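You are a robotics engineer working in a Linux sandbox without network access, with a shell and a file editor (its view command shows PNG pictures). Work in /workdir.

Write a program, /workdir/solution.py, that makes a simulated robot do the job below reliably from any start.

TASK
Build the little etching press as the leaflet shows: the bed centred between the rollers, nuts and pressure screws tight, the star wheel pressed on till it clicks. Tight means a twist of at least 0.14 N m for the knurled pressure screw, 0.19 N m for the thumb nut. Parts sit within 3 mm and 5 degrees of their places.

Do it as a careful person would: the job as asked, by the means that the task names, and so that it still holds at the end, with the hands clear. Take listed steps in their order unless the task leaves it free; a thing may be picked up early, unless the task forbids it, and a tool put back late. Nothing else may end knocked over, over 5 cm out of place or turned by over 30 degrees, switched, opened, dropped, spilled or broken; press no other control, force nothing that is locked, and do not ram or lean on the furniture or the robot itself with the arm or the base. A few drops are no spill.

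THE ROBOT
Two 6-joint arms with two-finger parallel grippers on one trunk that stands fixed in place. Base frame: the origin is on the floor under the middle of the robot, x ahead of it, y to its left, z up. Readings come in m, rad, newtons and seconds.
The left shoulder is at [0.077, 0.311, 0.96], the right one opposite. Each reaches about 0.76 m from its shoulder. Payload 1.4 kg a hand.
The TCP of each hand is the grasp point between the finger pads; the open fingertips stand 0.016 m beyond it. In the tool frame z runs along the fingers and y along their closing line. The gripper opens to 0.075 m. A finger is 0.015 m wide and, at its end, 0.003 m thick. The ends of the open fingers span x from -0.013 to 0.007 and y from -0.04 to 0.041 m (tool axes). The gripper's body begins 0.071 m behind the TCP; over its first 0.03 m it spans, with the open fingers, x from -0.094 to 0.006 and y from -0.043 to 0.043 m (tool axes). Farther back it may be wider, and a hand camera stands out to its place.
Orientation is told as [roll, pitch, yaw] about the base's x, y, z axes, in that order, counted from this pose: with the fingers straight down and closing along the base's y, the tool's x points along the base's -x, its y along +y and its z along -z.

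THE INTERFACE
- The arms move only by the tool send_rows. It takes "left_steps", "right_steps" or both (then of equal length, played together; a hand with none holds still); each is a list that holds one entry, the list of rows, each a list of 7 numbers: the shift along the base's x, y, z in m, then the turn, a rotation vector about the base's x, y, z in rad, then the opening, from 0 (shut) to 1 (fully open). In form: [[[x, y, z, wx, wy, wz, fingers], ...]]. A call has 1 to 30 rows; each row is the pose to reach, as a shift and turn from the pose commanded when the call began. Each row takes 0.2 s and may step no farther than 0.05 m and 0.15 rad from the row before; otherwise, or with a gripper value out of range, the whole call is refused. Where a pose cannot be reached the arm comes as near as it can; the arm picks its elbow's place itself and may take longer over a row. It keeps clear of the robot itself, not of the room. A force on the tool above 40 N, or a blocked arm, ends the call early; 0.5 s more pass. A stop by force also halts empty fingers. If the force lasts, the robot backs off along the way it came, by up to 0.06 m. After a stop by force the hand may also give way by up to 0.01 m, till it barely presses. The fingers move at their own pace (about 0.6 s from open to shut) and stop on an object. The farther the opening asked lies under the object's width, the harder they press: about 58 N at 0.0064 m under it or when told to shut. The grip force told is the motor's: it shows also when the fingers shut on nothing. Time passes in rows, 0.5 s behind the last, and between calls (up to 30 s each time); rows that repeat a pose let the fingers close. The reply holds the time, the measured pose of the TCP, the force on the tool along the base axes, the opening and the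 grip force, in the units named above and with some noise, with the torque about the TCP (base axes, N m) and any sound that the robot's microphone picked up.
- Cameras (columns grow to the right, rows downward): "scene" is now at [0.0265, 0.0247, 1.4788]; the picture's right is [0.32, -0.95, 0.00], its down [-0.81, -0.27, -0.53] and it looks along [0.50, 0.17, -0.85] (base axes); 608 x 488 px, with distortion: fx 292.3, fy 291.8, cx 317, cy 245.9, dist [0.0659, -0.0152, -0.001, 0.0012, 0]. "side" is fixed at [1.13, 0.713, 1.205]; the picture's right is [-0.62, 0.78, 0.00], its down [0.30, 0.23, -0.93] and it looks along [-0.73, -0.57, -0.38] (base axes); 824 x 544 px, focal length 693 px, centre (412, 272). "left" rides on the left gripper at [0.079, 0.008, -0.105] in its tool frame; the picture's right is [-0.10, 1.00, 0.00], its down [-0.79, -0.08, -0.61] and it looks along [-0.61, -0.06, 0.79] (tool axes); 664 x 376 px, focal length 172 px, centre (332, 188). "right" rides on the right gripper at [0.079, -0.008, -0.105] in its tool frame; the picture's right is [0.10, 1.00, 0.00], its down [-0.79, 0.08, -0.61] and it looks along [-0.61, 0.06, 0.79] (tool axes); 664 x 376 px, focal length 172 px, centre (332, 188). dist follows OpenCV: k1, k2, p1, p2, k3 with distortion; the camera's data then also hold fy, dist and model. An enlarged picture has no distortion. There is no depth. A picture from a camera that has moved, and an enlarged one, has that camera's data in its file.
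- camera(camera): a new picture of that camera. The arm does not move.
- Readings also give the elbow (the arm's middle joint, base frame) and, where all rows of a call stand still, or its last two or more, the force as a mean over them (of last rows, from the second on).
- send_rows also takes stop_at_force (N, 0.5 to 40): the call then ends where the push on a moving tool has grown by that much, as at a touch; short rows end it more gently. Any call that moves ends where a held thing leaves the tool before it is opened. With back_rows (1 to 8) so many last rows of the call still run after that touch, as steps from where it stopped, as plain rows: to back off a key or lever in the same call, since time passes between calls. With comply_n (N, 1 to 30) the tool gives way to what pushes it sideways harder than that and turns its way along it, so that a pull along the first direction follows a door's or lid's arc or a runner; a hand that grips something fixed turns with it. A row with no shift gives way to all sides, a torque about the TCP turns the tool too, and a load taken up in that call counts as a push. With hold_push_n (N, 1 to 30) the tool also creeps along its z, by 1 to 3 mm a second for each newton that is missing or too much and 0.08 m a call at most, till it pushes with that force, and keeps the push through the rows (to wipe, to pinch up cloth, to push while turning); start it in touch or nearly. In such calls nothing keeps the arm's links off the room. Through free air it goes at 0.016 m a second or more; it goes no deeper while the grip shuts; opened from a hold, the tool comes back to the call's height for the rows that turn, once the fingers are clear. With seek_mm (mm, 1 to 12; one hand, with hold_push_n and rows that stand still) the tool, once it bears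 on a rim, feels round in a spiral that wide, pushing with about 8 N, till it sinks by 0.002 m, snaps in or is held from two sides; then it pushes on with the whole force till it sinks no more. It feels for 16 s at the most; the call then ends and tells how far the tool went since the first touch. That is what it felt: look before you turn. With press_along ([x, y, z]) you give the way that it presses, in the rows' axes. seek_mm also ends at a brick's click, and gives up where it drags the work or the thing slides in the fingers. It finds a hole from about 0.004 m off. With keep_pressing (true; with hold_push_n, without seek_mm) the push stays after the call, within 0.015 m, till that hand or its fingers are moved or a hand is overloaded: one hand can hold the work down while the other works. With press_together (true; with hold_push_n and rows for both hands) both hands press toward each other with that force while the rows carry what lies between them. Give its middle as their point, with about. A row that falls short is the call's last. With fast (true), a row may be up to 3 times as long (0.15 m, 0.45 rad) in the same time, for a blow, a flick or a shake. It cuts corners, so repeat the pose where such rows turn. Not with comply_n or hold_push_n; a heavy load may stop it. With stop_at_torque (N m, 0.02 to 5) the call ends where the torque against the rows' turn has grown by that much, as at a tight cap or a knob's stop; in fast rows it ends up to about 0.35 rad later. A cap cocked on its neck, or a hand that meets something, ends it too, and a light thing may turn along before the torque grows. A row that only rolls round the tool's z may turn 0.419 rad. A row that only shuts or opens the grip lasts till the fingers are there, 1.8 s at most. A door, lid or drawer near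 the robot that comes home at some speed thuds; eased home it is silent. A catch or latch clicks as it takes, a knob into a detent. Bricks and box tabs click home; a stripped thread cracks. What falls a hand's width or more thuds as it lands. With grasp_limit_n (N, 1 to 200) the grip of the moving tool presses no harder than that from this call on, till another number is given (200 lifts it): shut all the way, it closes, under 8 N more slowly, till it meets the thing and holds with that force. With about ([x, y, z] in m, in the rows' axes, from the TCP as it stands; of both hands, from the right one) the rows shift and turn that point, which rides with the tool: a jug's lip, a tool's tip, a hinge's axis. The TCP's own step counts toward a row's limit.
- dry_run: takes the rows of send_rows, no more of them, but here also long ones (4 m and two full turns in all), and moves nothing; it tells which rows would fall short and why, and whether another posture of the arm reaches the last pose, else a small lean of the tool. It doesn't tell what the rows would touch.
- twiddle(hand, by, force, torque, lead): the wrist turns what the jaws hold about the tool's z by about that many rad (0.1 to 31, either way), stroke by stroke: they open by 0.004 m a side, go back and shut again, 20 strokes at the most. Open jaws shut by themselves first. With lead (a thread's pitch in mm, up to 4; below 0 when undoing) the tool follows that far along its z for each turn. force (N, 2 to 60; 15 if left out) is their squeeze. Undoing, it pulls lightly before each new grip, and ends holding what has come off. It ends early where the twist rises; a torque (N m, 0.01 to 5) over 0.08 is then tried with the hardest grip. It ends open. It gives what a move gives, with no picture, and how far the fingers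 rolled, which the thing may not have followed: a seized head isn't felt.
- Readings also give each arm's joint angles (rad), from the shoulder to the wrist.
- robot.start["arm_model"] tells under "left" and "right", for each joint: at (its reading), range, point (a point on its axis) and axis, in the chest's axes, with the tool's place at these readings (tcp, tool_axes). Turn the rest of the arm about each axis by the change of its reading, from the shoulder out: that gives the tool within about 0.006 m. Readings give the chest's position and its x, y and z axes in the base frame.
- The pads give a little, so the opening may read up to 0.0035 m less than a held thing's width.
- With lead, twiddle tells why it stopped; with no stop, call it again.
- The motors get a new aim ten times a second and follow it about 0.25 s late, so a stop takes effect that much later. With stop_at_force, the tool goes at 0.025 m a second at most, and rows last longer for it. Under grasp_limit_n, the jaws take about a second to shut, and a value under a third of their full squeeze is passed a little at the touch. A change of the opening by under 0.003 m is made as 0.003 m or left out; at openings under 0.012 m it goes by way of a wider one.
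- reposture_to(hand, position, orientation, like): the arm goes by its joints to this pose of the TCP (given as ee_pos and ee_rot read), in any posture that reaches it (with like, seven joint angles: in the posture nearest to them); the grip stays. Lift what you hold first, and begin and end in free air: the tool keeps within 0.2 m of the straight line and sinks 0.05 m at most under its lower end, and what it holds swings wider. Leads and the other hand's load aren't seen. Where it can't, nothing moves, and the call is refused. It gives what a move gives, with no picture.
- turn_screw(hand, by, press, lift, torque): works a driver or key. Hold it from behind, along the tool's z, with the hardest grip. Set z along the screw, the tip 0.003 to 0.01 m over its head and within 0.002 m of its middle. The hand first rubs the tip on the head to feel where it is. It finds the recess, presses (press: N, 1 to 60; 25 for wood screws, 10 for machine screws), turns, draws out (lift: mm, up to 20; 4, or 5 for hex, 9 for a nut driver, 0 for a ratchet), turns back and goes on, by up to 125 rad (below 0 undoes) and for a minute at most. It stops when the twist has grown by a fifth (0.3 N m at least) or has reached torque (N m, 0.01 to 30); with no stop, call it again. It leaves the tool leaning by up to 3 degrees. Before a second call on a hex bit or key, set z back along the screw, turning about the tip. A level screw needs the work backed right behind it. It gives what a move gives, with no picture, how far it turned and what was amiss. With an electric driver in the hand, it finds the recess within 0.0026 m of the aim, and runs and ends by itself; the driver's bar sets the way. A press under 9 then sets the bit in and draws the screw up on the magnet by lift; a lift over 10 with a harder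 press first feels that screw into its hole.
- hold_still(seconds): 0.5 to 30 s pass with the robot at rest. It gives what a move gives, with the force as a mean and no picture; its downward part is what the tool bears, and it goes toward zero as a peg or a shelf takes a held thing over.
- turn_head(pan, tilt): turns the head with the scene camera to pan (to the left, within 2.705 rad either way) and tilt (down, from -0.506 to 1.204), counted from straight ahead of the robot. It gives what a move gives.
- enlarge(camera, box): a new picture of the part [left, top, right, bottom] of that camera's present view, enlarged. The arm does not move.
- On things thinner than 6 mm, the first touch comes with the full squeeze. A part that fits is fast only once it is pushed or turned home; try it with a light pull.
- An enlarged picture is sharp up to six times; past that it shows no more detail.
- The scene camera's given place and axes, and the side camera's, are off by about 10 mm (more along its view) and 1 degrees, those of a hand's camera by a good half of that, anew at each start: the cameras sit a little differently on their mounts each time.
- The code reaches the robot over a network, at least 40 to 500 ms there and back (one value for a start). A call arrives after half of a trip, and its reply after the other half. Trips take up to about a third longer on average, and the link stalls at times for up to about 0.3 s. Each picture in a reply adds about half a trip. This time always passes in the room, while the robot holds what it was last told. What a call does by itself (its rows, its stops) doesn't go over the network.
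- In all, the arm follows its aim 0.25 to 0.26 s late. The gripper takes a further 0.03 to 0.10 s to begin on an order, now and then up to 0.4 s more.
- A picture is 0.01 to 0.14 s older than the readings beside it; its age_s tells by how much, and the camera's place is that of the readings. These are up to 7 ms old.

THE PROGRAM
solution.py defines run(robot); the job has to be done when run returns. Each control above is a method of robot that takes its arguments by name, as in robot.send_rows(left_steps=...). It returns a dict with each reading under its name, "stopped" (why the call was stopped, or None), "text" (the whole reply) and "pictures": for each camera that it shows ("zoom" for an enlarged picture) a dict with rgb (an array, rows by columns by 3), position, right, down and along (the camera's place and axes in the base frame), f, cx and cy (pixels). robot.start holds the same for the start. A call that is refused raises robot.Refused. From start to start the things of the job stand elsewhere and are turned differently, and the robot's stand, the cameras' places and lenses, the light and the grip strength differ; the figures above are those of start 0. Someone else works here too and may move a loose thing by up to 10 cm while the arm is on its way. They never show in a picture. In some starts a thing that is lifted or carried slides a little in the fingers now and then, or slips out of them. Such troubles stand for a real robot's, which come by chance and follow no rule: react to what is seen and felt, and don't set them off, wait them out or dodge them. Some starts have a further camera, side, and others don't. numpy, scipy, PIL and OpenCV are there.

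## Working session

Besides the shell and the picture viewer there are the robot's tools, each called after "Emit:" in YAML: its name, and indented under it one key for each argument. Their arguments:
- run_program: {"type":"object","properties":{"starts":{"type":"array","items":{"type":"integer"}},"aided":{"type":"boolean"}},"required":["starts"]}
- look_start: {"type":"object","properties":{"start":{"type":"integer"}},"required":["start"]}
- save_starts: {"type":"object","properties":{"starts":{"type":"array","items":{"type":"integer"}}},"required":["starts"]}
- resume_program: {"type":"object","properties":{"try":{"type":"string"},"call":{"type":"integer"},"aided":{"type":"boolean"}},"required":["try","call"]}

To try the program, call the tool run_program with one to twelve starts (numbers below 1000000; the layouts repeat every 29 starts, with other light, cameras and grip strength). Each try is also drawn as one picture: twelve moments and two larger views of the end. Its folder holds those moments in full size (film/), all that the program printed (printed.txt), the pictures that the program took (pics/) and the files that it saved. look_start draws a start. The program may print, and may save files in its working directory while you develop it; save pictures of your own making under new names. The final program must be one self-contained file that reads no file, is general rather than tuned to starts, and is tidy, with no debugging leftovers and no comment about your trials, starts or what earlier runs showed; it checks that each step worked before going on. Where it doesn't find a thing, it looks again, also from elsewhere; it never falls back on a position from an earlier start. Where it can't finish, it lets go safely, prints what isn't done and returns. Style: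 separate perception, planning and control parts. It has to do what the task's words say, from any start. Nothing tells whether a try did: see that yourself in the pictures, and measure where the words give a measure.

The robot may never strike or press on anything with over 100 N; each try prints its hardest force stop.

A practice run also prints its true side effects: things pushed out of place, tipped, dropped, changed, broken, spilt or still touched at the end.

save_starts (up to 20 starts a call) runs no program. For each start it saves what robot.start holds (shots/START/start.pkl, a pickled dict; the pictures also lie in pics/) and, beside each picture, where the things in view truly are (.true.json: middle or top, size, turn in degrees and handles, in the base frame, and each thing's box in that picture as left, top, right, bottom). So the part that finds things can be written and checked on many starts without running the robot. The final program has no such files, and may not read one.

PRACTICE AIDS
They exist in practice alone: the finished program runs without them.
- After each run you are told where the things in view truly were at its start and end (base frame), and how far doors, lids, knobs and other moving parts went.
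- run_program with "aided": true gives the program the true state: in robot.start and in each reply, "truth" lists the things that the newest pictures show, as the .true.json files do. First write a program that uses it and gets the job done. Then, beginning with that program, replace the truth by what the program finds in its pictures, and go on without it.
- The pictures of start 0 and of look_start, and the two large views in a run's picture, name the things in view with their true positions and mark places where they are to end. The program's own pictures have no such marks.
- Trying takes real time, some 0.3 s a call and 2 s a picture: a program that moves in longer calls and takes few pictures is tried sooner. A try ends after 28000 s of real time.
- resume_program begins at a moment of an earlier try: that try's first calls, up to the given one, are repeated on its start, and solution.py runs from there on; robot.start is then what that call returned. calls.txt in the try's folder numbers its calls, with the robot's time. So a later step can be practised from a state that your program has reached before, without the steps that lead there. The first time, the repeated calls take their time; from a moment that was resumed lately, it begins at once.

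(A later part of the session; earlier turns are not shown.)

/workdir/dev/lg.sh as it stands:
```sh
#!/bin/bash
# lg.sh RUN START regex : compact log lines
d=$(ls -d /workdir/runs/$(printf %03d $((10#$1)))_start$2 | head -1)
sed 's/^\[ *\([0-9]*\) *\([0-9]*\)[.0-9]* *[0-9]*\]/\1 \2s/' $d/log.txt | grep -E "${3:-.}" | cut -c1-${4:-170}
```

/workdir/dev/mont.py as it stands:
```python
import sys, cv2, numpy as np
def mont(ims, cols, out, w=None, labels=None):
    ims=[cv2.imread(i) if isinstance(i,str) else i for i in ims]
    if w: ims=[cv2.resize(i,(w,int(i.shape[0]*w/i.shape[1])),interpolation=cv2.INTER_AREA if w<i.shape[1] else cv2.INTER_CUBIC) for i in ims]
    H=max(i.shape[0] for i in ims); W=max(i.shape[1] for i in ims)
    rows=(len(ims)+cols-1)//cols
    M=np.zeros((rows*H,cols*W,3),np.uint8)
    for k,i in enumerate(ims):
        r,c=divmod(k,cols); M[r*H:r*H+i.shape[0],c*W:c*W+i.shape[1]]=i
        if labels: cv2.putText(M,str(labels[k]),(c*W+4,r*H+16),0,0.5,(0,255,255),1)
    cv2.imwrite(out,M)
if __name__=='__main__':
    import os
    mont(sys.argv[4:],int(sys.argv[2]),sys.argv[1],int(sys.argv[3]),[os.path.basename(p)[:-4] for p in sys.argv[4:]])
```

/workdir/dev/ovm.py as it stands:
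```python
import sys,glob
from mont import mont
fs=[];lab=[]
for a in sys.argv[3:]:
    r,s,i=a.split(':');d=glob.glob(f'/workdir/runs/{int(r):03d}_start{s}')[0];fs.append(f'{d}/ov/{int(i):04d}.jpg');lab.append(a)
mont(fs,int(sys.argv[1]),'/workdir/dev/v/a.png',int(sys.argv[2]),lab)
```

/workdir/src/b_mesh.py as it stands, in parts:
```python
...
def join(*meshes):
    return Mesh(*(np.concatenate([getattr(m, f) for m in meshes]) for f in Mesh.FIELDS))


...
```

View /workdir/dev/v/a.png

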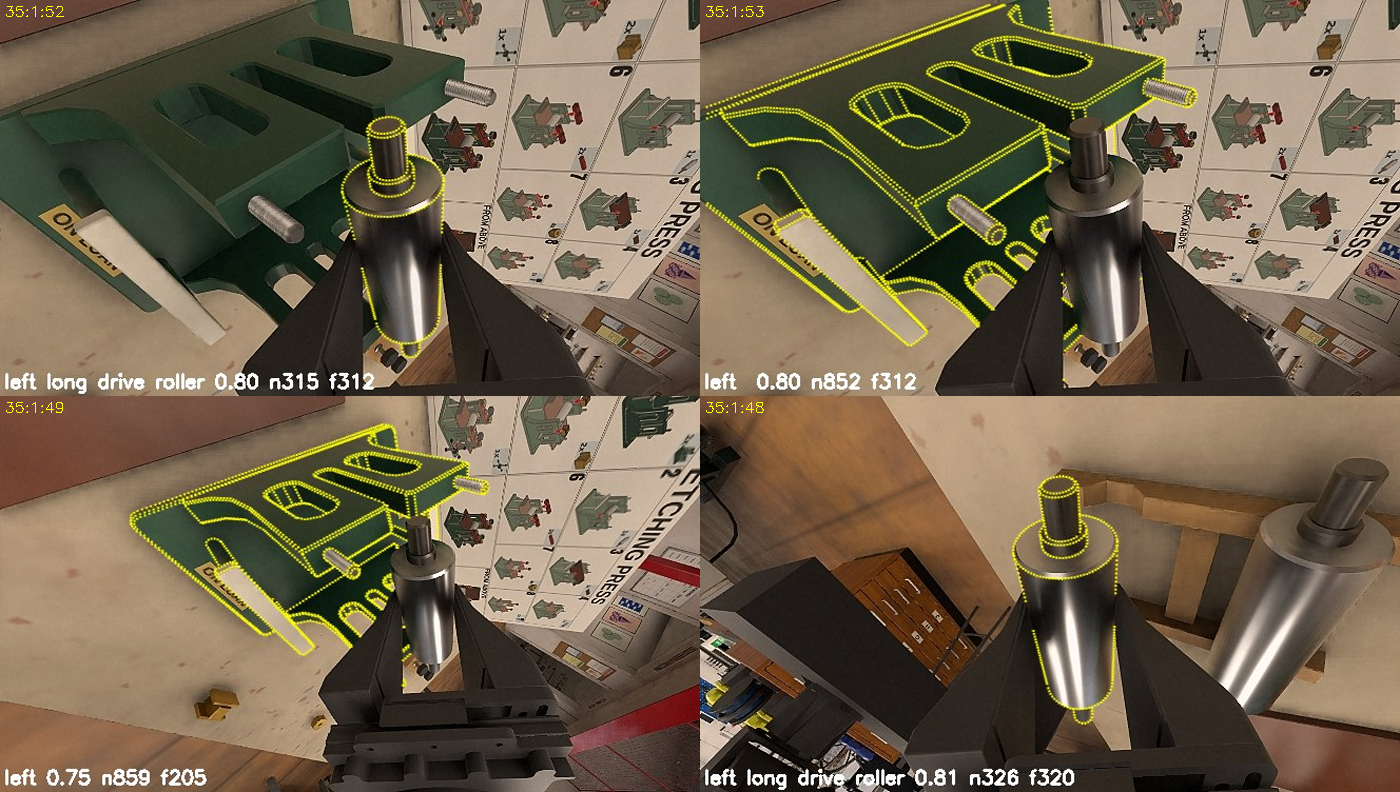

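```bash
cd /workdir/dev; for s in 13 17; do echo == $s; ./lg.sh 35 $s "TRANSFER|dip|lower|press |MISHAP|seated|MOVED|DONE" 120 | sed 's/, /,/g' | head -60; done
```

```text
== 13
1 3s MOVED press stand [619.0,142.0,825.0,-96.0]
66 58s TRANSFER long drive roller left 1.137  None tilt 25.000
92 99s dip [-0.9,0.3,80.7,-3.2,13.0,-3.0] [-0.4,0.8,-2.3]
93 101s lower 0.072 [1.1,-1.2,78.2,-1.4,-4.3,-3.4] [-5.1,1.5,4.6]
95 104s lower 0.042 [-1.4,0.2,75.6,-2.8,-8.8,-1.8] [1.5,-1.2,-1.6]
103 113s dip [-0.2,0.9,82.3,2.0,5.1,5.9] [-0.1,0.2,-2.1]
104 115s lower 0.072 [0.4,0.6,76.4,-1.1,-4.8,2.5] [-1.6,0.8,-1.0]
105 117s lower 0.042 [-0.6,-1.5,43.6,-4.9,-0.5,-2.6] [0.5,0.6,-1.3]
106 120s lower 0.012 [-0.7,0.4,12.7,-1.5,0.2,-1.1] [-0.9,0.7,-2.3]
107 122s lower 0.003 [-1.3,-1.6,3.5,-1.0,2.1,-1.8] [-0.7,0.3,-2.4]
108 123s press 0 [-0.4,1.0,2.1,-1.0,2.0,1.2] [-3.0,0.1,-2.6]
109 124s press 2 [-1.5,-1.3,-0.6,2.3,5.9,-1.4] [-1.8,0.0,-0.5]
114 129s seated [0.4,0.5,0.8,-4.8,-3.2,-0.4]
114 129s DONE long drive roller [0.0,0.0]
114 129s TRANSFER bed left 0.306  None tilt 40.000
137 159s dip [0.3,-0.6,57.9,4.6,-2.6,-1.3] [-1.9,1.5,-3.1]
138 161s lower 0.046 [-1.7,0.8,43.7,2.7,4.4,0.1] [-1.1,0.4,-2.8]
139 164s lower 0.016 [-0.9,-1.2,19.7,2.5,-2.5,-0.4] [0.3,0.7,-1.7]
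140 166s lower 0.003 [-0.1,0.9,5.9,2.5,-6.5,-0.2] [-0.9,0.6,-1.6]
141 167s press 0 [1.1,0.1,5.7,2.3,-7.9,2.9] [-1.0,0.4,-2.7]
142 168s MOVED press bed [618.0,143.0,842.0,-96.0]
142 168s press 2 [-1.8,1.5,-0.8,4.7,7.5,-0.3] [-3.1,1.1,-0.7]
147 173s seated [-1.3,0.1,0.0,-8.8,-3.0,-1.5]
147 173s DONE bed [0.0,0.0]
147 173s TRANSFER short pressure roller left 0.746  None tilt 26.031
169 202s dip [-1.1,-0.1,42.1,10.7,7.3,3.1] [-0.3,-0.1,-1.2]
170 205s lower 0.030 [0.1,-0.5,29.3,-4.0,-2.3,-0.5] [4.7,-1.0,-2.9]
171 208s lower 0.003 [-0.7,-0.3,2.8,-1.1,2.8,0.3] [-1.4,0.1,-2.0]
172 210s press 0 [-0.3,-0.8,1.4,-2.1,-2.6,1.6] [0.1,-0.4,-1.4]
173 211s press 2 [-0.8,-0.5,-0.3,-1.3,1.9,0.7] [-4.0,-0.2,-0.9]
178 215s seated [-0.5,-0.8,0.4,5.7,2.6,-4.9]
178 215s DONE short pressure roller [0.0,0.0]
178 215s TRANSFER bearing block left 0.594  None tilt 50.000
198 241s dip [-0.6,-0.5,26.8,2.4,47.9,-10.0] [-0.2,-0.2,0.3]
199 244s lower 0.016 [1.9,-1.1,26.4,-4.9,-14.8,-0.3] [0.3,-0.6,0.6]
207 253s dip [-1.0,0.1,26.4,2.5,41.2,10.7] [-1.1,1.0,0.3]
208 256s lower 0.016 [2.8,-1.7,27.0,-5.6,-22.0,-3.1] [0.8,0.0,2.5]
216 265s dip [1.2,-0.0,24.1,8.2,23.9,-7.0] [-1.8,1.2,-0.3]
217 267s lower 0.016 [1.2,-0.5,24.8,-0.9,-10.7,-2.5] [0.1,-0.5,1.8]
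219 270s lower 0.003 [1.2,0.8,24.1,3.1,-12.9,1.2] [-1.8,0.4,2.0]
225 277s dip [-1.2,0.9,25.2,9.2,11.9,2.6] [-2.0,0.7,-0.6]
226 279s lower 0.016 [2.4,1.1,24.3,-2.0,-10.7,4.0] [-6.2,1.2,7.2]
227 281s lower 0.003 [1.6,-1.8,24.2,-0.6,-22.9,-3.5] [-8.2,2.4,10.3]
233 289s dip [-0.4,-0.7,25.1,8.1,-4.9,9.9] [-1.5,0.8,-0.4]
234 290s lower 0.016 [2.8,0.8,25.3,3.5,-19.0,3.3] [-2.6,-0.1,3.4]
235 292s MISHAP the bearing block does not go in
255 315s dip [-1.0,-0.1,25.7,2.5,4.3,-0.2] [-0.8,-0.1,0.7]
257 318s lower 0.016 [0.8,0.2,25.6,3.4,-5.8,1.3] [-2.8,-0.3,3.5]
273 336s dip [-1.8,0.7,26.4,-5.7,44.1,-9.8] [-0.5,0.4,-0.1]
274 338s lower 0.016 [3.2,0.7,27.3,-0.7,-22.0,1.0] [0.7,1.0,1.7]
280 344s dip [0.2,-0.0,26.1,-3.5,-72.6,-4.3] [-0.5,0.0,-0.7]
281 346s lower 0.016 [1.3,-0.4,17.8,0.0,-7.6,-3.0] [-2.5,0.8,-0.9]
282 348s lower 0.003 [1.4,0.2,5.4,1.8,-11.6,1.3] [0.3,0.2,0.9]
283 350s press 0 [0.8,-0.4,2.3,0.8,-4.6,-2.2] [-1.6,-0.9,-0.1]
284 351s press 2 [0.4,-0.1,-1.9,-0.4,0.5,0.3] [1.1,0.1,2.4]
289 355s seated [0.9,0.5,-0.2,2.5,-12.0,11.3]
289 355s DONE bearing block [0.0,59.0]
289 355s DONE bearing block [0.0,-59.0]
289 355s TRANSFER bridge left 0.503  None tilt 50.000
321 394s dip [-0.3,-0.4,17.4,-5.5,-8.5,-2.2] [-3.6,1.3,2.9]
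== 17
1 3s MOVED press stand [584.0,-20.0,825.0,-97.0]
66 63s TRANSFER long drive roller left 1.079  None tilt 26.031
91 109s dip [-1.6,-0.0,77.5,7.7,13.9,7.0] [-3.3,1.1,-3.1]
92 112s lower 0.072 [-0.6,0.2,71.5,-1.8,1.1,0.3] [-0.6,0.0,-2.4]
93 114s lower 0.042 [-0.1,0.7,42.7,1.8,-2.0,5.7] [-0.1,-0.2,-1.4]
94 117s lower 0.012 [-1.2,-1.4,12.6,-5.2,0.3,-4.0] [1.0,0.3,-1.8]
95 119s lower 0.003 [-0.5,-0.5,3.8,-1.7,1.1,0.2] [-1.6,-1.0,-0.1]
96 120s press 0 [-0.6,-1.2,3.2,-7.2,-0.1,1.4] [-0.8,-0.3,0.1]
97 121s press 2 [-1.0,-1.1,2.6,-6.4,2.6,0.5] [-4.6,3.3,0.1]
98 123s press 4 [-1.5,-1.3,1.5,-9.6,5.6,2.0] [-0.7,0.6,1.8]
103 128s seated [0.4,-0.7,0.9,-1.8,2.0,0.3]
103 128s DONE long drive roller [0.0,0.0]
103 128s TRANSFER bed right 0.848  None tilt 50.000
132 174s dip [-1.0,-0.2,55.3,-2.5,5.7,3.6] [-0.8,-0.5,-1.3]
133 175s lower 0.046 [0.9,0.6,46.8,3.5,-1.1,-4.5] [-0.8,-0.3,-1.3]
134 178s lower 0.016 [1.6,0.5,18.4,4.1,-7.6,-1.0] [-0.4,-0.4,-1.7]
135 180s lower 0.003 [1.1,-0.1,4.0,0.5,-2.0,-2.3] [-0.7,0.3,-2.0]
136 181s MOVED press bed [586.0,-20.0,842.0,-98.0]
136 181s press 0 [2.0,0.8,1.9,1.4,-2.6,1.0] [0.0,0.6,-1.6]
137 183s press 2 [1.1,-0.2,0.7,1.5,-0.6,-5.8] [1.2,0.6,0.2]
142 188s seated [1.3,0.6,0.7,-0.7,-3.1,-9.5]
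142 188s DONE bed [0.0,0.0]
142 188s TRANSFER short pressure roller left 0.703  None tilt 37.698
179 244s dip [0.8,-0.2,42.7,8.7,3.9,7.7] [-0.8,0.1,-2.2]
180 247s lower 0.030 [1.4,0.3,30.0,-3.1,-1.9,2.7] [3.1,-2.5,-2.7]
181 251s lower 0.003 [-0.3,-2.3,8.5,0.6,-4.0,0.1] [-0.2,0.5,-1.8]
182 252s press 0 [0.3,0.4,0.2,-0.3,-5.5,-2.9] [-0.6,0.1,-2.1]
187 256s seated [-0.2,-0.3,0.7,6.5,-4.8,-2.2]
187 256s DONE short pressure roller [0.0,0.0]
187 256s TRANSFER bearing block right 0.594  None tilt 50.000
214 295s dip [-0.1,-0.9,24.4,-10.1,36.6,-6.8] [-0.4,-1.3,-0.2]
215 298s lower 0.016 [-0.2,0.2,10.3,-4.6,7.2,0.3] [2.9,1.9,-1.0]
216 301s lower 0.003 [-0.1,-0.0,2.5,1.8,0.0,-2.6] [-0.8,0.0,0.9]
217 302s press 0 [0.4,-1.1,1.0,-0.0,-2.3,0.1] [-0.1,0.9,0.4]
218 303s press 2 [-0.9,0.5,-1.1,-0.7,2.7,2.1] [-2.7,-3.5,0.3]
223 307s seated [1.0,-0.8,-0.3,-8.8,-15.6,-11.2]
223 307s DONE bearing block [0.0,-59.0]
223 307s TRANSFER bearing block left 0.594  None tilt 50.000
257 358s dip [-0.8,-0.9,27.5,-1.0,0.1,-12.8] [0.0,0.5,-0.4]
258 359s lower 0.016 [1.6,0.5,25.3,3.2,-13.5,4.5] [-4.2,0.8,4.8]
264 366s dip [-2.6,0.6,25.3,9.9,25.3,-11.8] [-1.9,-0.1,-0.6]
265 369s lower 0.016 [1.5,-1.1,23.9,5.6,-12.0,7.0] [-4.2,1.0,6.0]
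266 371s lower 0.003 [2.0,-0.9,23.0,1.2,-18.8,4.4] [-7.1,1.9,9.7]
272 379s dip [-0.1,0.1,24.0,27.1,5.2,10.8] [-2.3,1.1,0.0]
273 381s lower 0.016 [1.2,-0.4,25.3,5.1,-14.7,3.1] [0.9,-1.1,1.6]
288 398s dip [-0.8,0.9,25.2,21.0,1.2,-7.3] [-0.7,0.4,0.6]
289 400s lower 0.016 [0.1,0.0,17.7,1.2,-4.9,-1.0] [-0.1,-0.1,0.5]
290 402s lower 0.003 [0.0,-0.9,2.1,0.0,-2.9,-1.5] [-0.3,0.9,0.8]
291 403s press 0 [0.6,1.2,1.2,-0.1,-4.8,-0.5] [0.9,-0.4,0.3]
292 405s press 2 [-0.8,-1.6,-2.0,1.4,2.1,-1.8] [-1.2,1.8,0.7]
297 409s seated [0.4,0.3,-0.1,4.7,-25.0,18.4]
297 409s DONE bearing block [0.0,59.0]
297 409s TRANSFER bridge left 0.308 makeshift [0.56,0.44] tilt 50.000
320 445s TRANSFER bridge left 0.934  None tilt 50.000
347 482s dip [-0.6,-0.7,18.2,-12.5,9.1,-4.9] [-2.0,1.8,1.4]
348 484s lower 0.003 [7.4,-2.4,14.4,-16.1,-45.6,3.1] [2.0,0.0,1.6]
362 501s dip [-1.5,-0.2,18.1,-23.0,10.0,8.3] [-1.3,0.2,-0.9]
363 503s lower 0.003 [6.4,-1.9,20.5,-16.5,-43.9,0.7] [-1.2,0.4,3.2]
382 526s dip [1.5,-0.1,18.1,-44.8,8.1,-1.5] [-1.4,1.2,1.1]
383 528s lower 0.003 [6.5,-0.7,18.9,-17.6,-43.4,5.1] [0.7,0.2,0.8]
```

```bash
cd /workdir/dev; cat ../src/h_room.py | sed -n 1,85p; ./lg.sh 30 1 "TRANSFER long|lower|press |seated" 120 | head -8
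```

```text
# ======================================================================================
# Planning: how much room the arm has
# ======================================================================================
def finger_balls():
    """Balls (x, y, z, radius in mm) that fill a finger whose inner face is at y = 0."""
    heights, backs, halves = (-52, -39, -19, 1, 14.4), (-92, -60, -38, -19, -5), (10.5, 8, 4.4, 2.5, 1.6)
    balls = []
    for z in (14.4, 10, 5, -1, -8, -17, -27, -39, -52):
        radius, back = np.interp(z, heights, halves), np.interp(z, heights, backs)
        count = int((7 - back) / max(2 * radius, 6.5)) + 1
        balls += [(x, radius + 0.05 * (14 - z), z, radius) for x in np.linspace(back + radius, 7 - radius, count)]
    return np.array(balls) / 1000


FINGER_BALLS = finger_balls()
BODY_BALLS = np.array([(x, y, -77, 11) for x in np.linspace(-81, -6, 6) for y in (-34, 34)]
                      + [(x, y, -70, 5) for x in (-90, 1) for y in np.linspace(-38, 38, 11)]
                      + [(x, y, -77, 11) for x in (-81, -6) for y in (-17, 0, 17)]
                      + [(-44, 0, z, 34) for z in (-100, -135, -170)] + [(-76, 0, -100, 19)]
                      + [(x, 3, -120, 9) for x in np.linspace(-2, 62, 6)] + [(87, 9, -119, 22)]) / 1000
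LINK_BALLS = ((2, np.array([(x, 0, 60, 42) for x in (60, 110, 160, 205, 245)]) / 1000),
              (3, np.array([(0, 0, -37, 42)]) / 1000))
STEADY_ELBOW = 1.0


def hand_balls(hand, width):
    one = FINGER_BALLS + [0, width / 2, 0, 0]
    return np.concatenate([one, one * [1, -1, 1, 1], BODY_BALLS * [1, side_of(hand), 1, 1]])


def solid_balls(solids):
    """Balls that roughly fill the solids."""
    balls = []
    for frame, half, grown in solids:
        half = half + [grown, grown, 0]
        radius = max(half.min(), 0.006)
        lines = [np.linspace(-1, 1, int(h / radius) + 1) * (h - radius) if h > radius else [0] for h in half]
        balls += [np.r_[apply(frame, p), radius] for p in itertools.product(*lines)]
    return np.array(balls)


def placed_solids(kind, at):
    return [(at @ frame, half, grown) for frame, half, grown in kind.solids]


def gaps(points, solid):
    frame, half, grown = solid
    over = np.abs((points - frame[:3, 3]) @ frame[:3, :3]) - half
    across = np.hypot(*np.maximum(over[:, :2], 0).T) + np.minimum(over[:, :2].max(1), 0) - grown
    return np.hypot(np.maximum(across, 0), np.maximum(over[:, 2], 0)) + np.minimum(np.maximum(across, over[:, 2]), 0)


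class Room:
    """The table's height and the solids on it."""
    FAR = 0.03

    def __init__(self, table, solids):
        self.table, self.solids = table, solids

    def gap(self, centres, radii):
        """For each set of balls the least gap to a solid, up to FAR."""
        points, radii = centres.reshape(-1, 3), np.broadcast_to(radii, centres.shape[:-1]).ravel()
        least = np.full(len(points), self.FAR)
        low, high = points.min(0) - 0.07, points.max(0) + 0.07
        for solid in self.solids:
            frame, half, grown = solid
            extent = np.abs(frame[:3, :3]) @ (half + [grown, grown, 0])
            if (frame[:3, 3] + extent < low).any() or (frame[:3, 3] - extent > high).any():
                continue
            near = np.flatnonzero(points[:, 2] - radii < frame[2, 3] + extent[2] + self.FAR)
            least[near] = np.minimum(least[near], gaps(points[near], solid) - radii[near])
        return least.reshape(centres.shape[:-1]).min(-1)

    def clearance(self, chain, q, balls):
        """For each posture the gap of the arm, with these balls on its tool, to the solids and to the table."""
        links = chain.links(q)
        groups = [(links[-1], balls)] + [(links[k], some) for k, some in LINK_BALLS]
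        centres = np.concatenate([apply(m, some[:, :3]) for m, some in groups], -2)
        radii = np.concatenate([some[:, 3] for _, some in groups])
        return self.gap(centres, radii), (centres[..., 2] - radii).min(-1) - self.table

    def ease(self, chain, tools, width, way, ample=0.005):
        """From 0 (impossible) to 1: how freely the hand gets to each tool pose by the shift way, backwards."""
        flat, balls = tools.reshape(-1, 4, 4), hand_balls(chain.hand, width)
        ends = [chain.joints(moved(flat, way * share)) for share in (0, 1)]
66 64s TRANSFER long drive roller left 0.410  None tilt 29.754
92 113s lower 0.072 [-0.4, 0.1, 71.9, 0.4, 2.3, 1.7] [-0.4, -0.5, -2.3]
93 115s lower 0.042 [-0.7, -0.8, 42.7, 0.8, -0.6, -2.5] [-0.1, -1.0, -1.6]
94 118s lower 0.017 [-0.8, 0.9, 16.2, 3.4, 1.7, 0.6] [-0.1, -0.6, -1.9]
95 119s press 0 [-1.1, -1.5, 15.1, -1.5, 2.8, -3.3] [-1.3, -0.1, -1.8]
96 120s press 2 [-1.3, 0.8, 11.4, 4.6, 7.2, 1.8] [-0.7, 0.7, -0.2]
101 125s seated [0.7, -0.2, -0.3, -6.5, -2.3, -5.5]
128 161s lower 0.046 [0.4, -0.0, 40.3, 2.9, 7.9, 3.5] [3.1, -0.5, -2.6]
```

```bash
cd /workdir/dev; cat > st.py <<'E'
import sys,re,glob
kind=sys.argv[1]
for run in sys.argv[2:]:
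  for d in sorted(glob.glob(f'/workdir/runs/{int(run):03d}_*')):
    cur=None;out=[]
    for l in open(d+'/log.txt'):
        t=l[l.find(']')+2:].strip()
        if t.startswith('TRANSFER'): cur=t;
        if not cur or kind not in cur: continue
        if t.startswith('TRANSFER'): out.append('\n'+d[-12:]+' '+' '.join(t.split()[-7:][:2])+' '+t.split()[-1][:2]+':')
        v=re.findall(r'\[([^\]]*)\]',t)
        if t.startswith('dip') and (kind not in('nut','screw') or t.startswith('dip 0')): a=[float(x) for x in v[0].split(',')];out.append(' (%.1f %.1f %.1f y%.0f)'%(a[0],a[1],a[2],a[5]))
        if t.startswith(('lower','seen')): out.append('>%.0f'%float(v[0].split(',')[2]))
        if t.startswith('MISHAP'): out.append(' M')
        if t.startswith('DONE'): out.append(' OK')
    print(''.join(out),end='')
print()
E
python st.py bridge 30 35; python st.py nut 35; python st.py screw 35
```

```text
s/030_start0 TRANSFER bridge 40: (-1.5 0.3 10.9 y-4)>3 OK
s/030_start0 left 0.612 50:
s/030_start0 TRANSFER bridge 25: (-0.1 -0.1 14.9 y-2)>4 OK
s/030_start1 TRANSFER bridge 40: (0.1 -0.1 12.5 y-0)>3 OK
s/030_start1 TRANSFER bridge 45: (0.1 0.4 12.7 y6)>4 OK
/030_start13 TRANSFER bridge 50: M
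/030_start13 TRANSFER bridge 50: M
/030_start13 TRANSFER bridge 50: (-5.8 0.2 17.6 y0)>18 (1.6 -1.4 20.0 y-1)>12 (4.3 -1.0 20.9 y-1)>14 (0.4 1.0 19.8 y-0)>13 (0.5 -0.8 17.7 y2)>15 M (1.1 -0.2 21.8 y2)>14 (0.1 0.3 18.9 y1)>13 (1.9 -0.9 19.8 y-1)>13 (1.2 0.6 19.6 y1)>13 (0.9 -0.8 19.0 y1)>13 M (1.0 0.1 19.6 y3)>14 (-0.1 0.4 19.7 y5)>14 (2.3 0.3 19.8 y3)>13 (1.7 1.2 19.8 y-1)>14 (0.8 -0.9 19.6 y-6)>13 M (0.9 0.1 19.6 y4)>13 (-0.6 0.1 19.1 y1)>15 (1.1 0.1 18.9 y-2)>14 (-0.3 1.3 19.4 y-3)>14 (0.2 -0.5 19.5 y4)>14 M (0.3 0.2 19.6 y-2)>14 (-0.6 -0.5 19.2 y-4)>13 (1.4 -0.6 19.5 y-4)>15 (0.4 1.2 18.7 y2)>15 (-0.7 -1.3 18.9 y-5)>14 M M
/030_start17 left 0.310 50:
/030_start17 TRANSFER bridge 50: (0.2 -0.4 19.6 y-1)>14 (-1.6 0.4 18.3 y-2)>15 (1.2 0.1 17.8 y1)>12 (0.2 1.4 19.1 y1)>20 (-0.4 -0.2 19.9 y1)>21 M (0.2 -0.2 18.5 y1)>11 (-1.2 0.1 17.1 y1)>16 (0.8 -0.3 18.6 y-1)>15 (0.2 1.1 18.8 y-2)>15 (0.2 -0.9 18.7 y-5)>14 M (0.1 -0.1 18.4 y2)>14 (-1.0 0.8 18.4 y-3)>13 (0.2 -0.9 17.9 y-5)>13 (0.2 0.0 18.8 y0)>15 (-0.3 0.6 18.5 y4)>15 M (-0.4 0.2 18.4 y2)>13 (-1.6 0.3 18.3 y-3)>15 (1.1 -0.8 17.8 y-3)>15 (-0.5 0.0 18.3 y-1)>13 (-0.4 -0.7 18.2 y0)>13 M (-0.2 0.2 18.9 y0)>15 (-1.7 0.1 17.2 y2)>19 (1.1 -0.6 18.8 y-2)>16 (-0.1 0.1 17.6 y-0)>13 (-0.2 -0.8 18.9 y2)>16 M (1.8 -0.6 19.1 y-1)>12 (-1.4 0.4 17.9 y2)>12 (2.0 0.3 18.3 y0)>12 (1.1 0.2 17.6 y2)>13 (-0.4 -0.6 16.9 y2)>14 M (0.2 -0.0 19.0 y-3)>13 (-1.3 -0.4 19.0 y1)>14 (1.2 0.7 17.3 y6)>14 (-0.4 -1.4 18.8 y-5)>12 (-0.1 -1.1 18.2 y-3)>15 M (-0.5 -0.1 18.3 y-0)>18 (-1.2 -1.3 17.3 y-2)>14 (1.0 -0.8 18.6 y-3)>16 (-0.7 1.0 18.3 y2)>14 (-0.7 -0.9 18.2 y1)>16 M
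s/030_start8 TRANSFER bridge 45: (0.1 0.2 18.7 y3)>4 OK
s/030_start8 TRANSFER bridge 50: M
s/030_start8 TRANSFER bridge 50: (0.1 0.6 13.6 y-2)>8 OK
s/035_start0 TRANSFER bridge 40: (-2.0 0.4 11.6 y3)>1 OK
s/035_start0 left 0.612 50:
s/035_start0 TRANSFER bridge 25: (-1.5 1.6 19.6 y-1)>19 (-1.1 1.3 19.2 y5)>-0 OK
/035_start13 TRANSFER bridge 50: (-0.3 -0.4 17.4 y-2)>17 (0.5 -0.4 19.4 y-3)>18 (2.9 0.1 19.7 y-0)>12 (0.0 0.5 18.1 y-3)>19 (0.8 -1.0 18.9 y-3)>22 M (0.6 0.5 18.5 y4)>21 (0.4 0.0 21.0 y-5)>22 (1.9 -0.0 20.1 y-3)>18 (1.3 0.9 20.5 y5)>21 (-0.0 -1.0 18.4 y3)>20 M (0.4 -0.1 18.5 y0)>21 (-1.1 -0.8 15.5 y-4)>17 (2.1 0.2 19.8 y-1)>14 (0.6 -0.3 19.8 y2)>20 (1.8 -1.6 21.5 y-2)>22 M
/035_start17 left 0.308 50:
/035_start17 TRANSFER bridge 50: (-0.6 -0.7 18.2 y-5)>14 (-1.5 -0.2 18.1 y8)>20 (1.5 -0.1 18.1 y-2)>19 (-0.3 1.1 18.1 y3)>20 (-1.1 -2.1 16.8 y-3)>13 M (-0.3 -0.1 20.3 y-1)>21 (-1.1 -0.7 20.0 y-8)>20 (0.9 -0.5 18.4 y-4)>13 (0.2 0.1 18.4 y-2)>14 (1.5 -1.4 18.1 y-1)>13 M (0.2 0.9 17.0 y3)>18 (-1.0 -0.2 19.1 y4)>21 (1.7 -0.2 20.0 y-5)>14 (0.2 1.1 18.5 y1)>14 (-0.5 -1.7 17.9 y-2)>14 M
s/035_start3 TRANSFER bridge 40: (-0.3 0.2 14.6 y-5)>3 OK
s/035_start3 TRANSFER bridge 50: (-0.8 -1.8 15.8 y-4)>5 OK
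s/035_start8 TRANSFER bridge 45: (-0.7 0.6 14.2 y4)>1 OK
s/035_start8 TRANSFER bridge 50: (-0.2 -0.1 14.8 y0)>4 OK

s/035_start0 thumb nut 25: (-0.3 0.7 7.8 y-32)>8 M
s/035_start0 thumb nut 35: (-0.6 -0.5 6.7 y42)>7 OK
s/035_start0 thumb nut 45: (0.8 -1.2 5.4 y24)>6 OK
s/035_start0 thumb nut 30: (0.1 -0.2 6.4 y0)>8 M
s/035_start0 thumb nut 50: M
s/035_start0 thumb nut 50: M
s/035_start3 thumb nut 50: (-0.8 0.4 7.1 y-22)>8 (0.2 0.9 8.1 y-2)>8 OK
s/035_start3 thumb nut 50: (-0.4 -0.7 5.3 y-13)>6 OK
s/035_start3 thumb nut 50: (-0.1 -0.2 7.2 y-10)>8 (-0.2 -0.7 5.2 y-9)>6 OK
s/035_start3 thumb nut 50: (-0.0 0.3 5.8 y-18)>6 OK
s/035_start8 thumb nut 40: (-0.2 -0.8 5.1 y63)>6 OK
s/035_start8 thumb nut 50: (0.6 -0.1 5.3 y34)>6 OK
s/035_start8 thumb nut 25: (-0.4 0.3 7.0 y-25)>7 OK
s/035_start8 thumb nut 40: (-0.4 0.3 9.0 y-4)>7 M M M

s/035_start3 pressure screw 60: (-0.3 -0.9 16.9 y10)>7 OK
s/035_start3 pressure screw 55: (-0.6 -0.1 17.1 y1)>8 OK
```

```bash
cd /workdir/dev; ./lg.sh 35 17 "." 150 | sed 's/, /,/g' | awk '$1>=320 && $1<=350'
```

```text
320 445s lying 122 left bridge 0.79 e155 f414 [567.4,445.8,743.3] 150.3
320 445s TRANSFER bridge left 0.934  None tilt 50.000
322 449s lying 123 left bridge 0.82 e128 f394 [566.6,446.8,740.5] 150.6
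323 451s take 0.022 [-1.0,-1.6,0.4,-1.4,-4.5,2.7] [-0.1,-0.9,1.5]
324 451s close 124 left bridge 0.68 n394 f578 [0.0,0.6,0.0,-6.9,-4.5,3.3]
327 456s take 0.000 [-0.2,0.1,0.4,1.1,10.0,-1.1] [-0.6,-0.3,-0.2]
328 456s close 125 left bridge 0.71 n384 f721 [0.9,0.1,2.0,-22.8,-8.4,-5.9]
331 460s take 0.000 [0.1,-0.1,1.1,7.5,-2.8,-7.1] [-0.1,-0.4,-0.2]
332 461s width 0.021 [-1.4,-0.5,-0.2]
333 463s lifted [3.7,-1.9,1.5,8.3,7.7,-9.8] [0.0,0.1,-2.2] [0.01,-0.02,-0.01] [-0.08,7.87,-3.05,9.86,-1.06,0.36]
334 463s close 126 left bridge 0.69 n229 f715 [6.0,-1.3,-5.0,-26.0,-111.8,-2.6]
334 463s bring ease 1.000
336 468s track 127 left 0.69 n313 f250 innov [0.0,1.7,-1.3,2.1,0.1,5.6] resid [0.1,1.2,-1.1,1.6,0.2,3.0]
337 468s close 128 left bridge 0.73 n154 f491 [-0.4,-1.9,0.1,-20.5,1.0,12.5]
337 468s close 129 left  0.74 n478 f491 [0.2,0.1,0.1,-0.7,-1.1,3.8]
337 468s line [-3.7,-3.8,0.6,-0.4,21.8,-7.3]
340 473s   -> [0.7,-0.0,-0.6,-11.8,-3.4,-2.5]
341 473s close 130 left bridge 0.76 n156 f495 [-0.1,-1.5,0.0,-23.9,-0.4,6.3]
341 473s close 131 left  0.75 n388 f495 [0.1,0.4,1.3,1.2,-1.3,1.5]
341 473s line [1.1,-0.6,-2.0,-9.7,-1.8,-10.2]
346 480s   -> [0.1,-0.4,-0.1,-15.8,-0.1,-4.1]
347 482s dip [-0.6,-0.7,18.2,-12.5,9.1,-4.9] [-2.0,1.8,1.4]
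348 484s lower 0.003 [7.4,-2.4,14.4,-16.1,-45.6,3.1] [2.0,0.0,1.6]
350 486s close 132 left bridge 0.73 n146 f466 [-0.6,-0.8,0.1,-23.4,-1.8,-5.7]
350 486s close 133 left  0.75 n392 f466 [-0.2,-1.4,1.0,-0.8,-1.8,-2.0]
350 486s line [7.2,0.6,0.2,-12.5,-35.1,-3.7]
```

```bash
cd /workdir/dev; python ovm.py 2 700 35:17:125 35:17:126 35:17:130 35:17:131
```

```text
(no output)
```

View /workdir/dev/v/a.png

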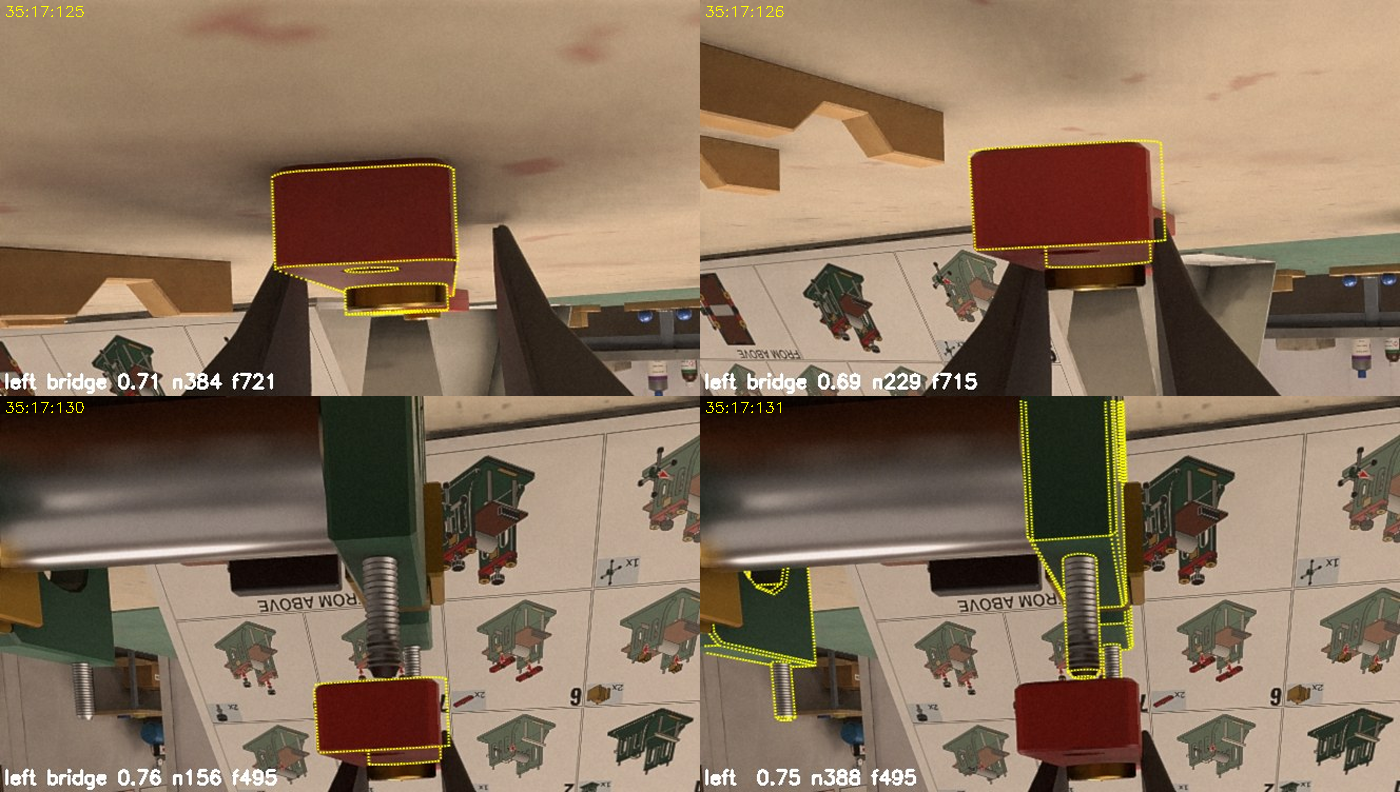

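```bash
cd /workdir; cat src/d_edges.py; cat dev/off.py; ls runs/035_start17/pics | sed -n '1,3p'; ls runs/035_start17/*.pkl
```

```text
# ======================================================================================
# Perception: pictures, and fitting a mesh to the edges in them
# ======================================================================================
class View:
    """A picture without distortion and the pose that its camera is said to have."""

    def __init__(self, picture):
        self.rgb = np.ascontiguousarray(picture["rgb"])
        self.f, self.centre = float(picture["f"]), np.array([picture["cx"], picture["cy"]], float) - 0.5
        axes = np.column_stack([picture["right"], picture["down"], picture["along"]])
        self.told = pose(Rotation.from_matrix(axes).as_matrix(), picture["position"])
        self.size = np.array(self.rgb.shape[1::-1])
        self._tones = {}

    def tones(self, blur):
        """The picture on a scale that gives dark and light parts a like contrast."""
        if blur not in self._tones:
            smooth = cv2.GaussianBlur(self.rgb.astype(np.float32), (0, 0), blur)
            self._tones[blur] = np.log(smooth + 30)
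        return self._tones[blur]

    def project(self, points):
        return points[..., :2] / np.maximum(points[..., 2:], 1e-3) * self.f + self.centre

    def rays(self, pixels):
        xy = (np.asarray(pixels, float) - self.centre) / self.f
        return np.concatenate([xy, np.ones(xy.shape[:-1] + (1,))], -1)

    def holds(self, pixels, border=0):
        return ((pixels >= border) & (pixels <= self.size - 1 - border)).all(-1)


def hidden(points, mesh, slack=0.0008):
    """Which points lie behind the mesh; both are given in the camera's frame."""
    front = ((mesh.normals * mesh.corners[:, 0]).sum(1) < 0) & (mesh.corners[:, :, 2].max(1) > 0.005)
    a, b, c = mesh.corners[front].transpose(1, 0, 2)
    volume = (np.cross(a, b) * c).sum(1)
    solid = np.abs(volume) > 1e-14
    a, b, c, volume, signs = a[solid], b[solid], c[solid], volume[solid, None], mesh.signs[front][solid]
    nearer = (points * (1 - slack / np.linalg.norm(points, axis=1, keepdims=True)) + [3e-6, 2e-6, 0])
    nearer = nearer.astype(np.float32)
    u, v, w = (nearer @ (np.cross(p, q) / volume).astype(np.float32).T for p, q in ((b, c), (c, a), (a, b)))
    return ((u > 0) & (v > 0) & (w > 0) & (u + v + w > 1)) @ signs.astype(np.float32) > 0.5


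class Outline:
    """Points on the visible edges of a mesh at a pose in the camera's frame."""

    def __init__(self, view, mesh, placed, screen=None, most=500):
        local = mesh.at(placed)
        sight = local.ends.mean(1)
        facing = -(local.sides * sight[:, None]).sum(2) / np.linalg.norm(sight, axis=1, keepdims=True)
        rim = (facing[:, 0] > 0) != (facing[:, 1] > 0)
        shown = np.flatnonzero((rim | (mesh.sharp & (facing.min(1) > 0))) & (local.ends[:, :, 2].min(1) > 0.02))
        pixels = view.project(local.ends[shown])
        inside = ((pixels.max(1) > 0) & (pixels.min(1) < view.size)).all(1)
        shown, pixels = shown[inside], pixels[inside]
        lengths = np.minimum(np.linalg.norm(pixels[:, 1] - pixels[:, 0], axis=1), 1500)
        run = np.r_[0, np.cumsum(lengths)]
        solid = local if screen is None else join(local, screen)
        spacing = max(3.0, run[-1] / (6 * most))
        marks = np.arange(spacing / 2, run[-1], spacing)
        k = np.searchsorted(run, marks, side="right") - 1
        share = ((marks - run[k]) / lengths[k])[:, None]
        ends = mesh.ends[shown[k]]
        points = ends[:, 0] + share * (ends[:, 1] - ends[:, 0])
        seen = apply(placed, points)
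        keep = np.flatnonzero(view.holds(view.project(seen), 4))
        keep = keep[::max(1, len(keep) // (2 * most))]
        keep = keep[~hidden(seen[keep], solid)]
        along = (pixels[k, 1] - pixels[k, 0])[keep] / lengths[k][keep, None]
        self.points, self.across = points[keep], np.c_[-along[:, 1], along[:, 0]]
        self.edge, self.share, self.rim = shown[k][keep], share[keep], rim[shown[k]][keep]
        self.pixels = view.project(seen[keep])

    def __len__(self):
        return len(self.points)


EDGE_FAINT, EDGE_CLEAR = 0.012, 0.06


def edge_profiles(view, pixels, across, span, blur):
    """The strength of the colour change along each point's normal, at offsets -span .. span."""
    offsets = np.arange(-span - 1, span + 2, dtype=np.float32)
    grid = pixels[:, None] + across[:, None] * offsets[:, None]
    along = np.c_[across[:, 1], -across[:, 0]][:, None]
    colours = sum(cv2.remap(view.tones(blur), (grid + s * along).astype(np.float32), None, cv2.INTER_LINEAR,
                            borderMode=cv2.BORDER_REPLICATE) for s in (-1.5, 0, 1.5)) / 3
    return np.linalg.norm(colours[:, 2:] - colours[:, :-2], axis=2) / 2


def nearest_edges(view, pixels, across, reach):
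    """For each point the offset of the likeliest edge about reach pixels around it, and its clearness."""
    span = int(2.5 * reach + 2)
    strength = edge_profiles(view, pixels, across, span, 0.9 if reach < 5 else 1.4)
    before, here, after = strength[:, :-2], strength[:, 1:-1], strength[:, 2:]
    peak = (here >= before) & (here > after) & (here > EDGE_FAINT)
    offsets = np.arange(-span + 1, span) + 0.5 * (before - after) / np.minimum(before - 2 * here + after, -1e-6)
    clearness = peak * here / (here + EDGE_CLEAR)
    best = (clearness * np.exp(-0.5 * (np.clip(offsets, -span, span) / reach) ** 2)).argmax(1)
    rows = np.arange(len(best))
    return np.clip(offsets[rows, best], -span, span), clearness[rows, best]


class Fit:
    """A pose in the camera's frame, how well the picture bears it out, and how firmly it is fixed."""

    def __init__(self, placed, score=0.0, count=0, information=None):
        self.placed, self.score, self.count, self.information = placed, score, count, information


def refine(view, mesh, placed, screen=None, reaches=(6, 3, 2, 1.5), prior=None, most=500):
    """Draws the pose to the picture's edges. prior is a pose and the information (6 x 6) about it."""
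    centre, belief = prior or (placed, np.diag(1 / np.array([0.03] * 3 + [0.3] * 3) ** 2))
    for reach in reaches:
        outline = Outline(view, mesh, placed, screen, most)
        if len(outline) < 12:
            return Fit(placed)
        offsets, clearness = nearest_edges(view, outline.pixels, outline.across, reach)
        goal = (outline.pixels * outline.across).sum(1) + offsets
        noise = max(0.4 * reach, 0.6) * math.sqrt(max(len(outline) / 40, 1))
        for _ in range(3):
            seen = apply(placed, outline.points)
            miss = goal - (view.project(seen) * outline.across).sum(1)
            slope = np.c_[outline.across, -(outline.across * seen[:, :2]).sum(1) / seen[:, 2]]
            slope = (slope * view.f / seen[:, 2:]) @ placed[:3, :3]
            jacobian = np.c_[slope, np.cross(outline.points, slope)]
            weighted = jacobian.T * (clearness / (1 + (miss / (0.6 * reach)) ** 2) / noise ** 2)
            information = weighted @ jacobian
            pull = weighted @ miss + belief @ pose_twist(inverse(placed) @ centre)
            placed = placed @ twist_pose(np.linalg.solve(information + belief, pull))
    agreement = np.minimum(clearness / 0.35, 1) * np.exp(-0.5 * (miss / 1.0) ** 2)
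    return Fit(placed, float(agreement.mean()), len(outline), information)


def oriented_edges(view, step):
    """Eight maps, shrunk by step, of how clear an edge of each direction is at each place."""
    key = ("oriented", step)
    if key not in view._tones:
        tones = view.tones(max(0.9, 0.45 * step))[::step, ::step]
        dx, dy = (cv2.Sobel(tones, -1, i, 1 - i, ksize=3) / 8 for i in (1, 0))
        xx, xy, yy = (dx * dx).sum(2), (dx * dy).sum(2), (dy * dy).sum(2)
        strength, direction = np.sqrt(xx + yy), 0.5 * np.arctan2(2 * xy, xx - yy)
        clearness = strength ** 2 / (strength ** 2 + EDGE_CLEAR ** 2)
        view._tones[key] = np.stack([clearness * (np.cos(direction - k * math.pi / 8) ** 6 - 0.2)
                                     for k in range(8)])
    return view._tones[key]


def slide(view, mesh, placed, radius, screen=None):
    """The best sideways shift of a pose, within radius pixels, and its score."""
    outline = Outline(view, mesh, placed, screen, 120)
    if len(outline) < 12:
        return placed, -1.0
    extent = np.ptp(outline.pixels, axis=0).max()
    step = int(np.clip(extent / 70, 1, 4))
    span = int(radius / step) + 1
    maps = np.pad(oriented_edges(view, step), ((0, 0), (span, span + 1), (span, span + 1)))
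    bins = np.round(np.arctan2(outline.across[:, 1], outline.across[:, 0]) * 8 / math.pi).astype(int) % 8
    cells = np.round(outline.pixels / step).astype(int)
    total = sum(maps[k, v:v + 2 * span + 1, u:u + 2 * span + 1] for k, (u, v) in zip(bins, cells)) / len(outline)
    v, u = np.unravel_index(total.argmax(), total.shape)
    middle = outline.pixels.mean(0)
    before, after = view.rays([middle, middle + step * np.array([u - span, v - span])])
    return pose(rot(turn_onto(before, after))) @ placed, float(total.max())


def search(view, mesh, guesses, radius, screen=None, prior=None, tries=3):
    """The best fit from several guesses, each of which may be radius metres off sideways.

    prior, if given, makes a prior for refine from a pose."""
    slid = sorted((slide(view, mesh, g, radius * view.f / g[2, 3], screen) for g in guesses), key=lambda s: -s[1])
    fits = [refine(view, mesh, placed, screen, (6, 4, 3, 2, 1.5, 1.5), prior and prior(placed))
            for placed, _ in slid[:tries]]
    return max(fits, key=lambda fit: fit.score)
from harness import *;import glob
from PIL import Image
from mont import mont
class R: calls=0;t=0
ROBOT[0]=R()
def load(f):
    j=json.load(open(f));j['rgb']=np.array(Image.open(f[:-5]+'.png').convert('RGB'));return j
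def run_dir(r,s): return f'/workdir/runs/{r:03d}_start{s}'
def pic_of(r,s,call):
    d=run_dir(r,s);n=[int(l.split()[0]) for l in open(d+'/calls.txt') if l.split() and l.split()[0].isdigit() and ('enlarge' in l)]
    fs=sorted((f for f in glob.glob(d+'/pics/*_zoom.json') if not f.endswith('true.json')),key=lambda f:int(os.path.basename(f).split('_')[0]))
    assert len(n)==len(fs),(len(n),len(fs))
    return load(fs[n.index(call)])
def state(r,s,name): os.chdir('/tmp');return restore(run_dir(r,s)+f'/state_{name}.pkl')
def show(items,cols=2,w=700):
    fs=[]
    for k,im in enumerate(items): fs.append(f'/tmp/s{k}.jpg');cv2.imwrite(fs[-1],im)
    mont(fs,cols,'/workdir/dev/v/a.png',w,list(range(len(fs))))
000_left.json
000_left.png
000_right.json
runs/035_start17/state_0.pkl
runs/035_start17/state_1.pkl
runs/035_start17/state_2.pkl
runs/035_start17/state_3.pkl
runs/035_start17/state_4.pkl
runs/035_start17/state_5.pkl
runs/035_start17/state_mishap416.pkl
runs/035_start17/state_mishap504.pkl
runs/035_start17/state_mishap589.pkl
```

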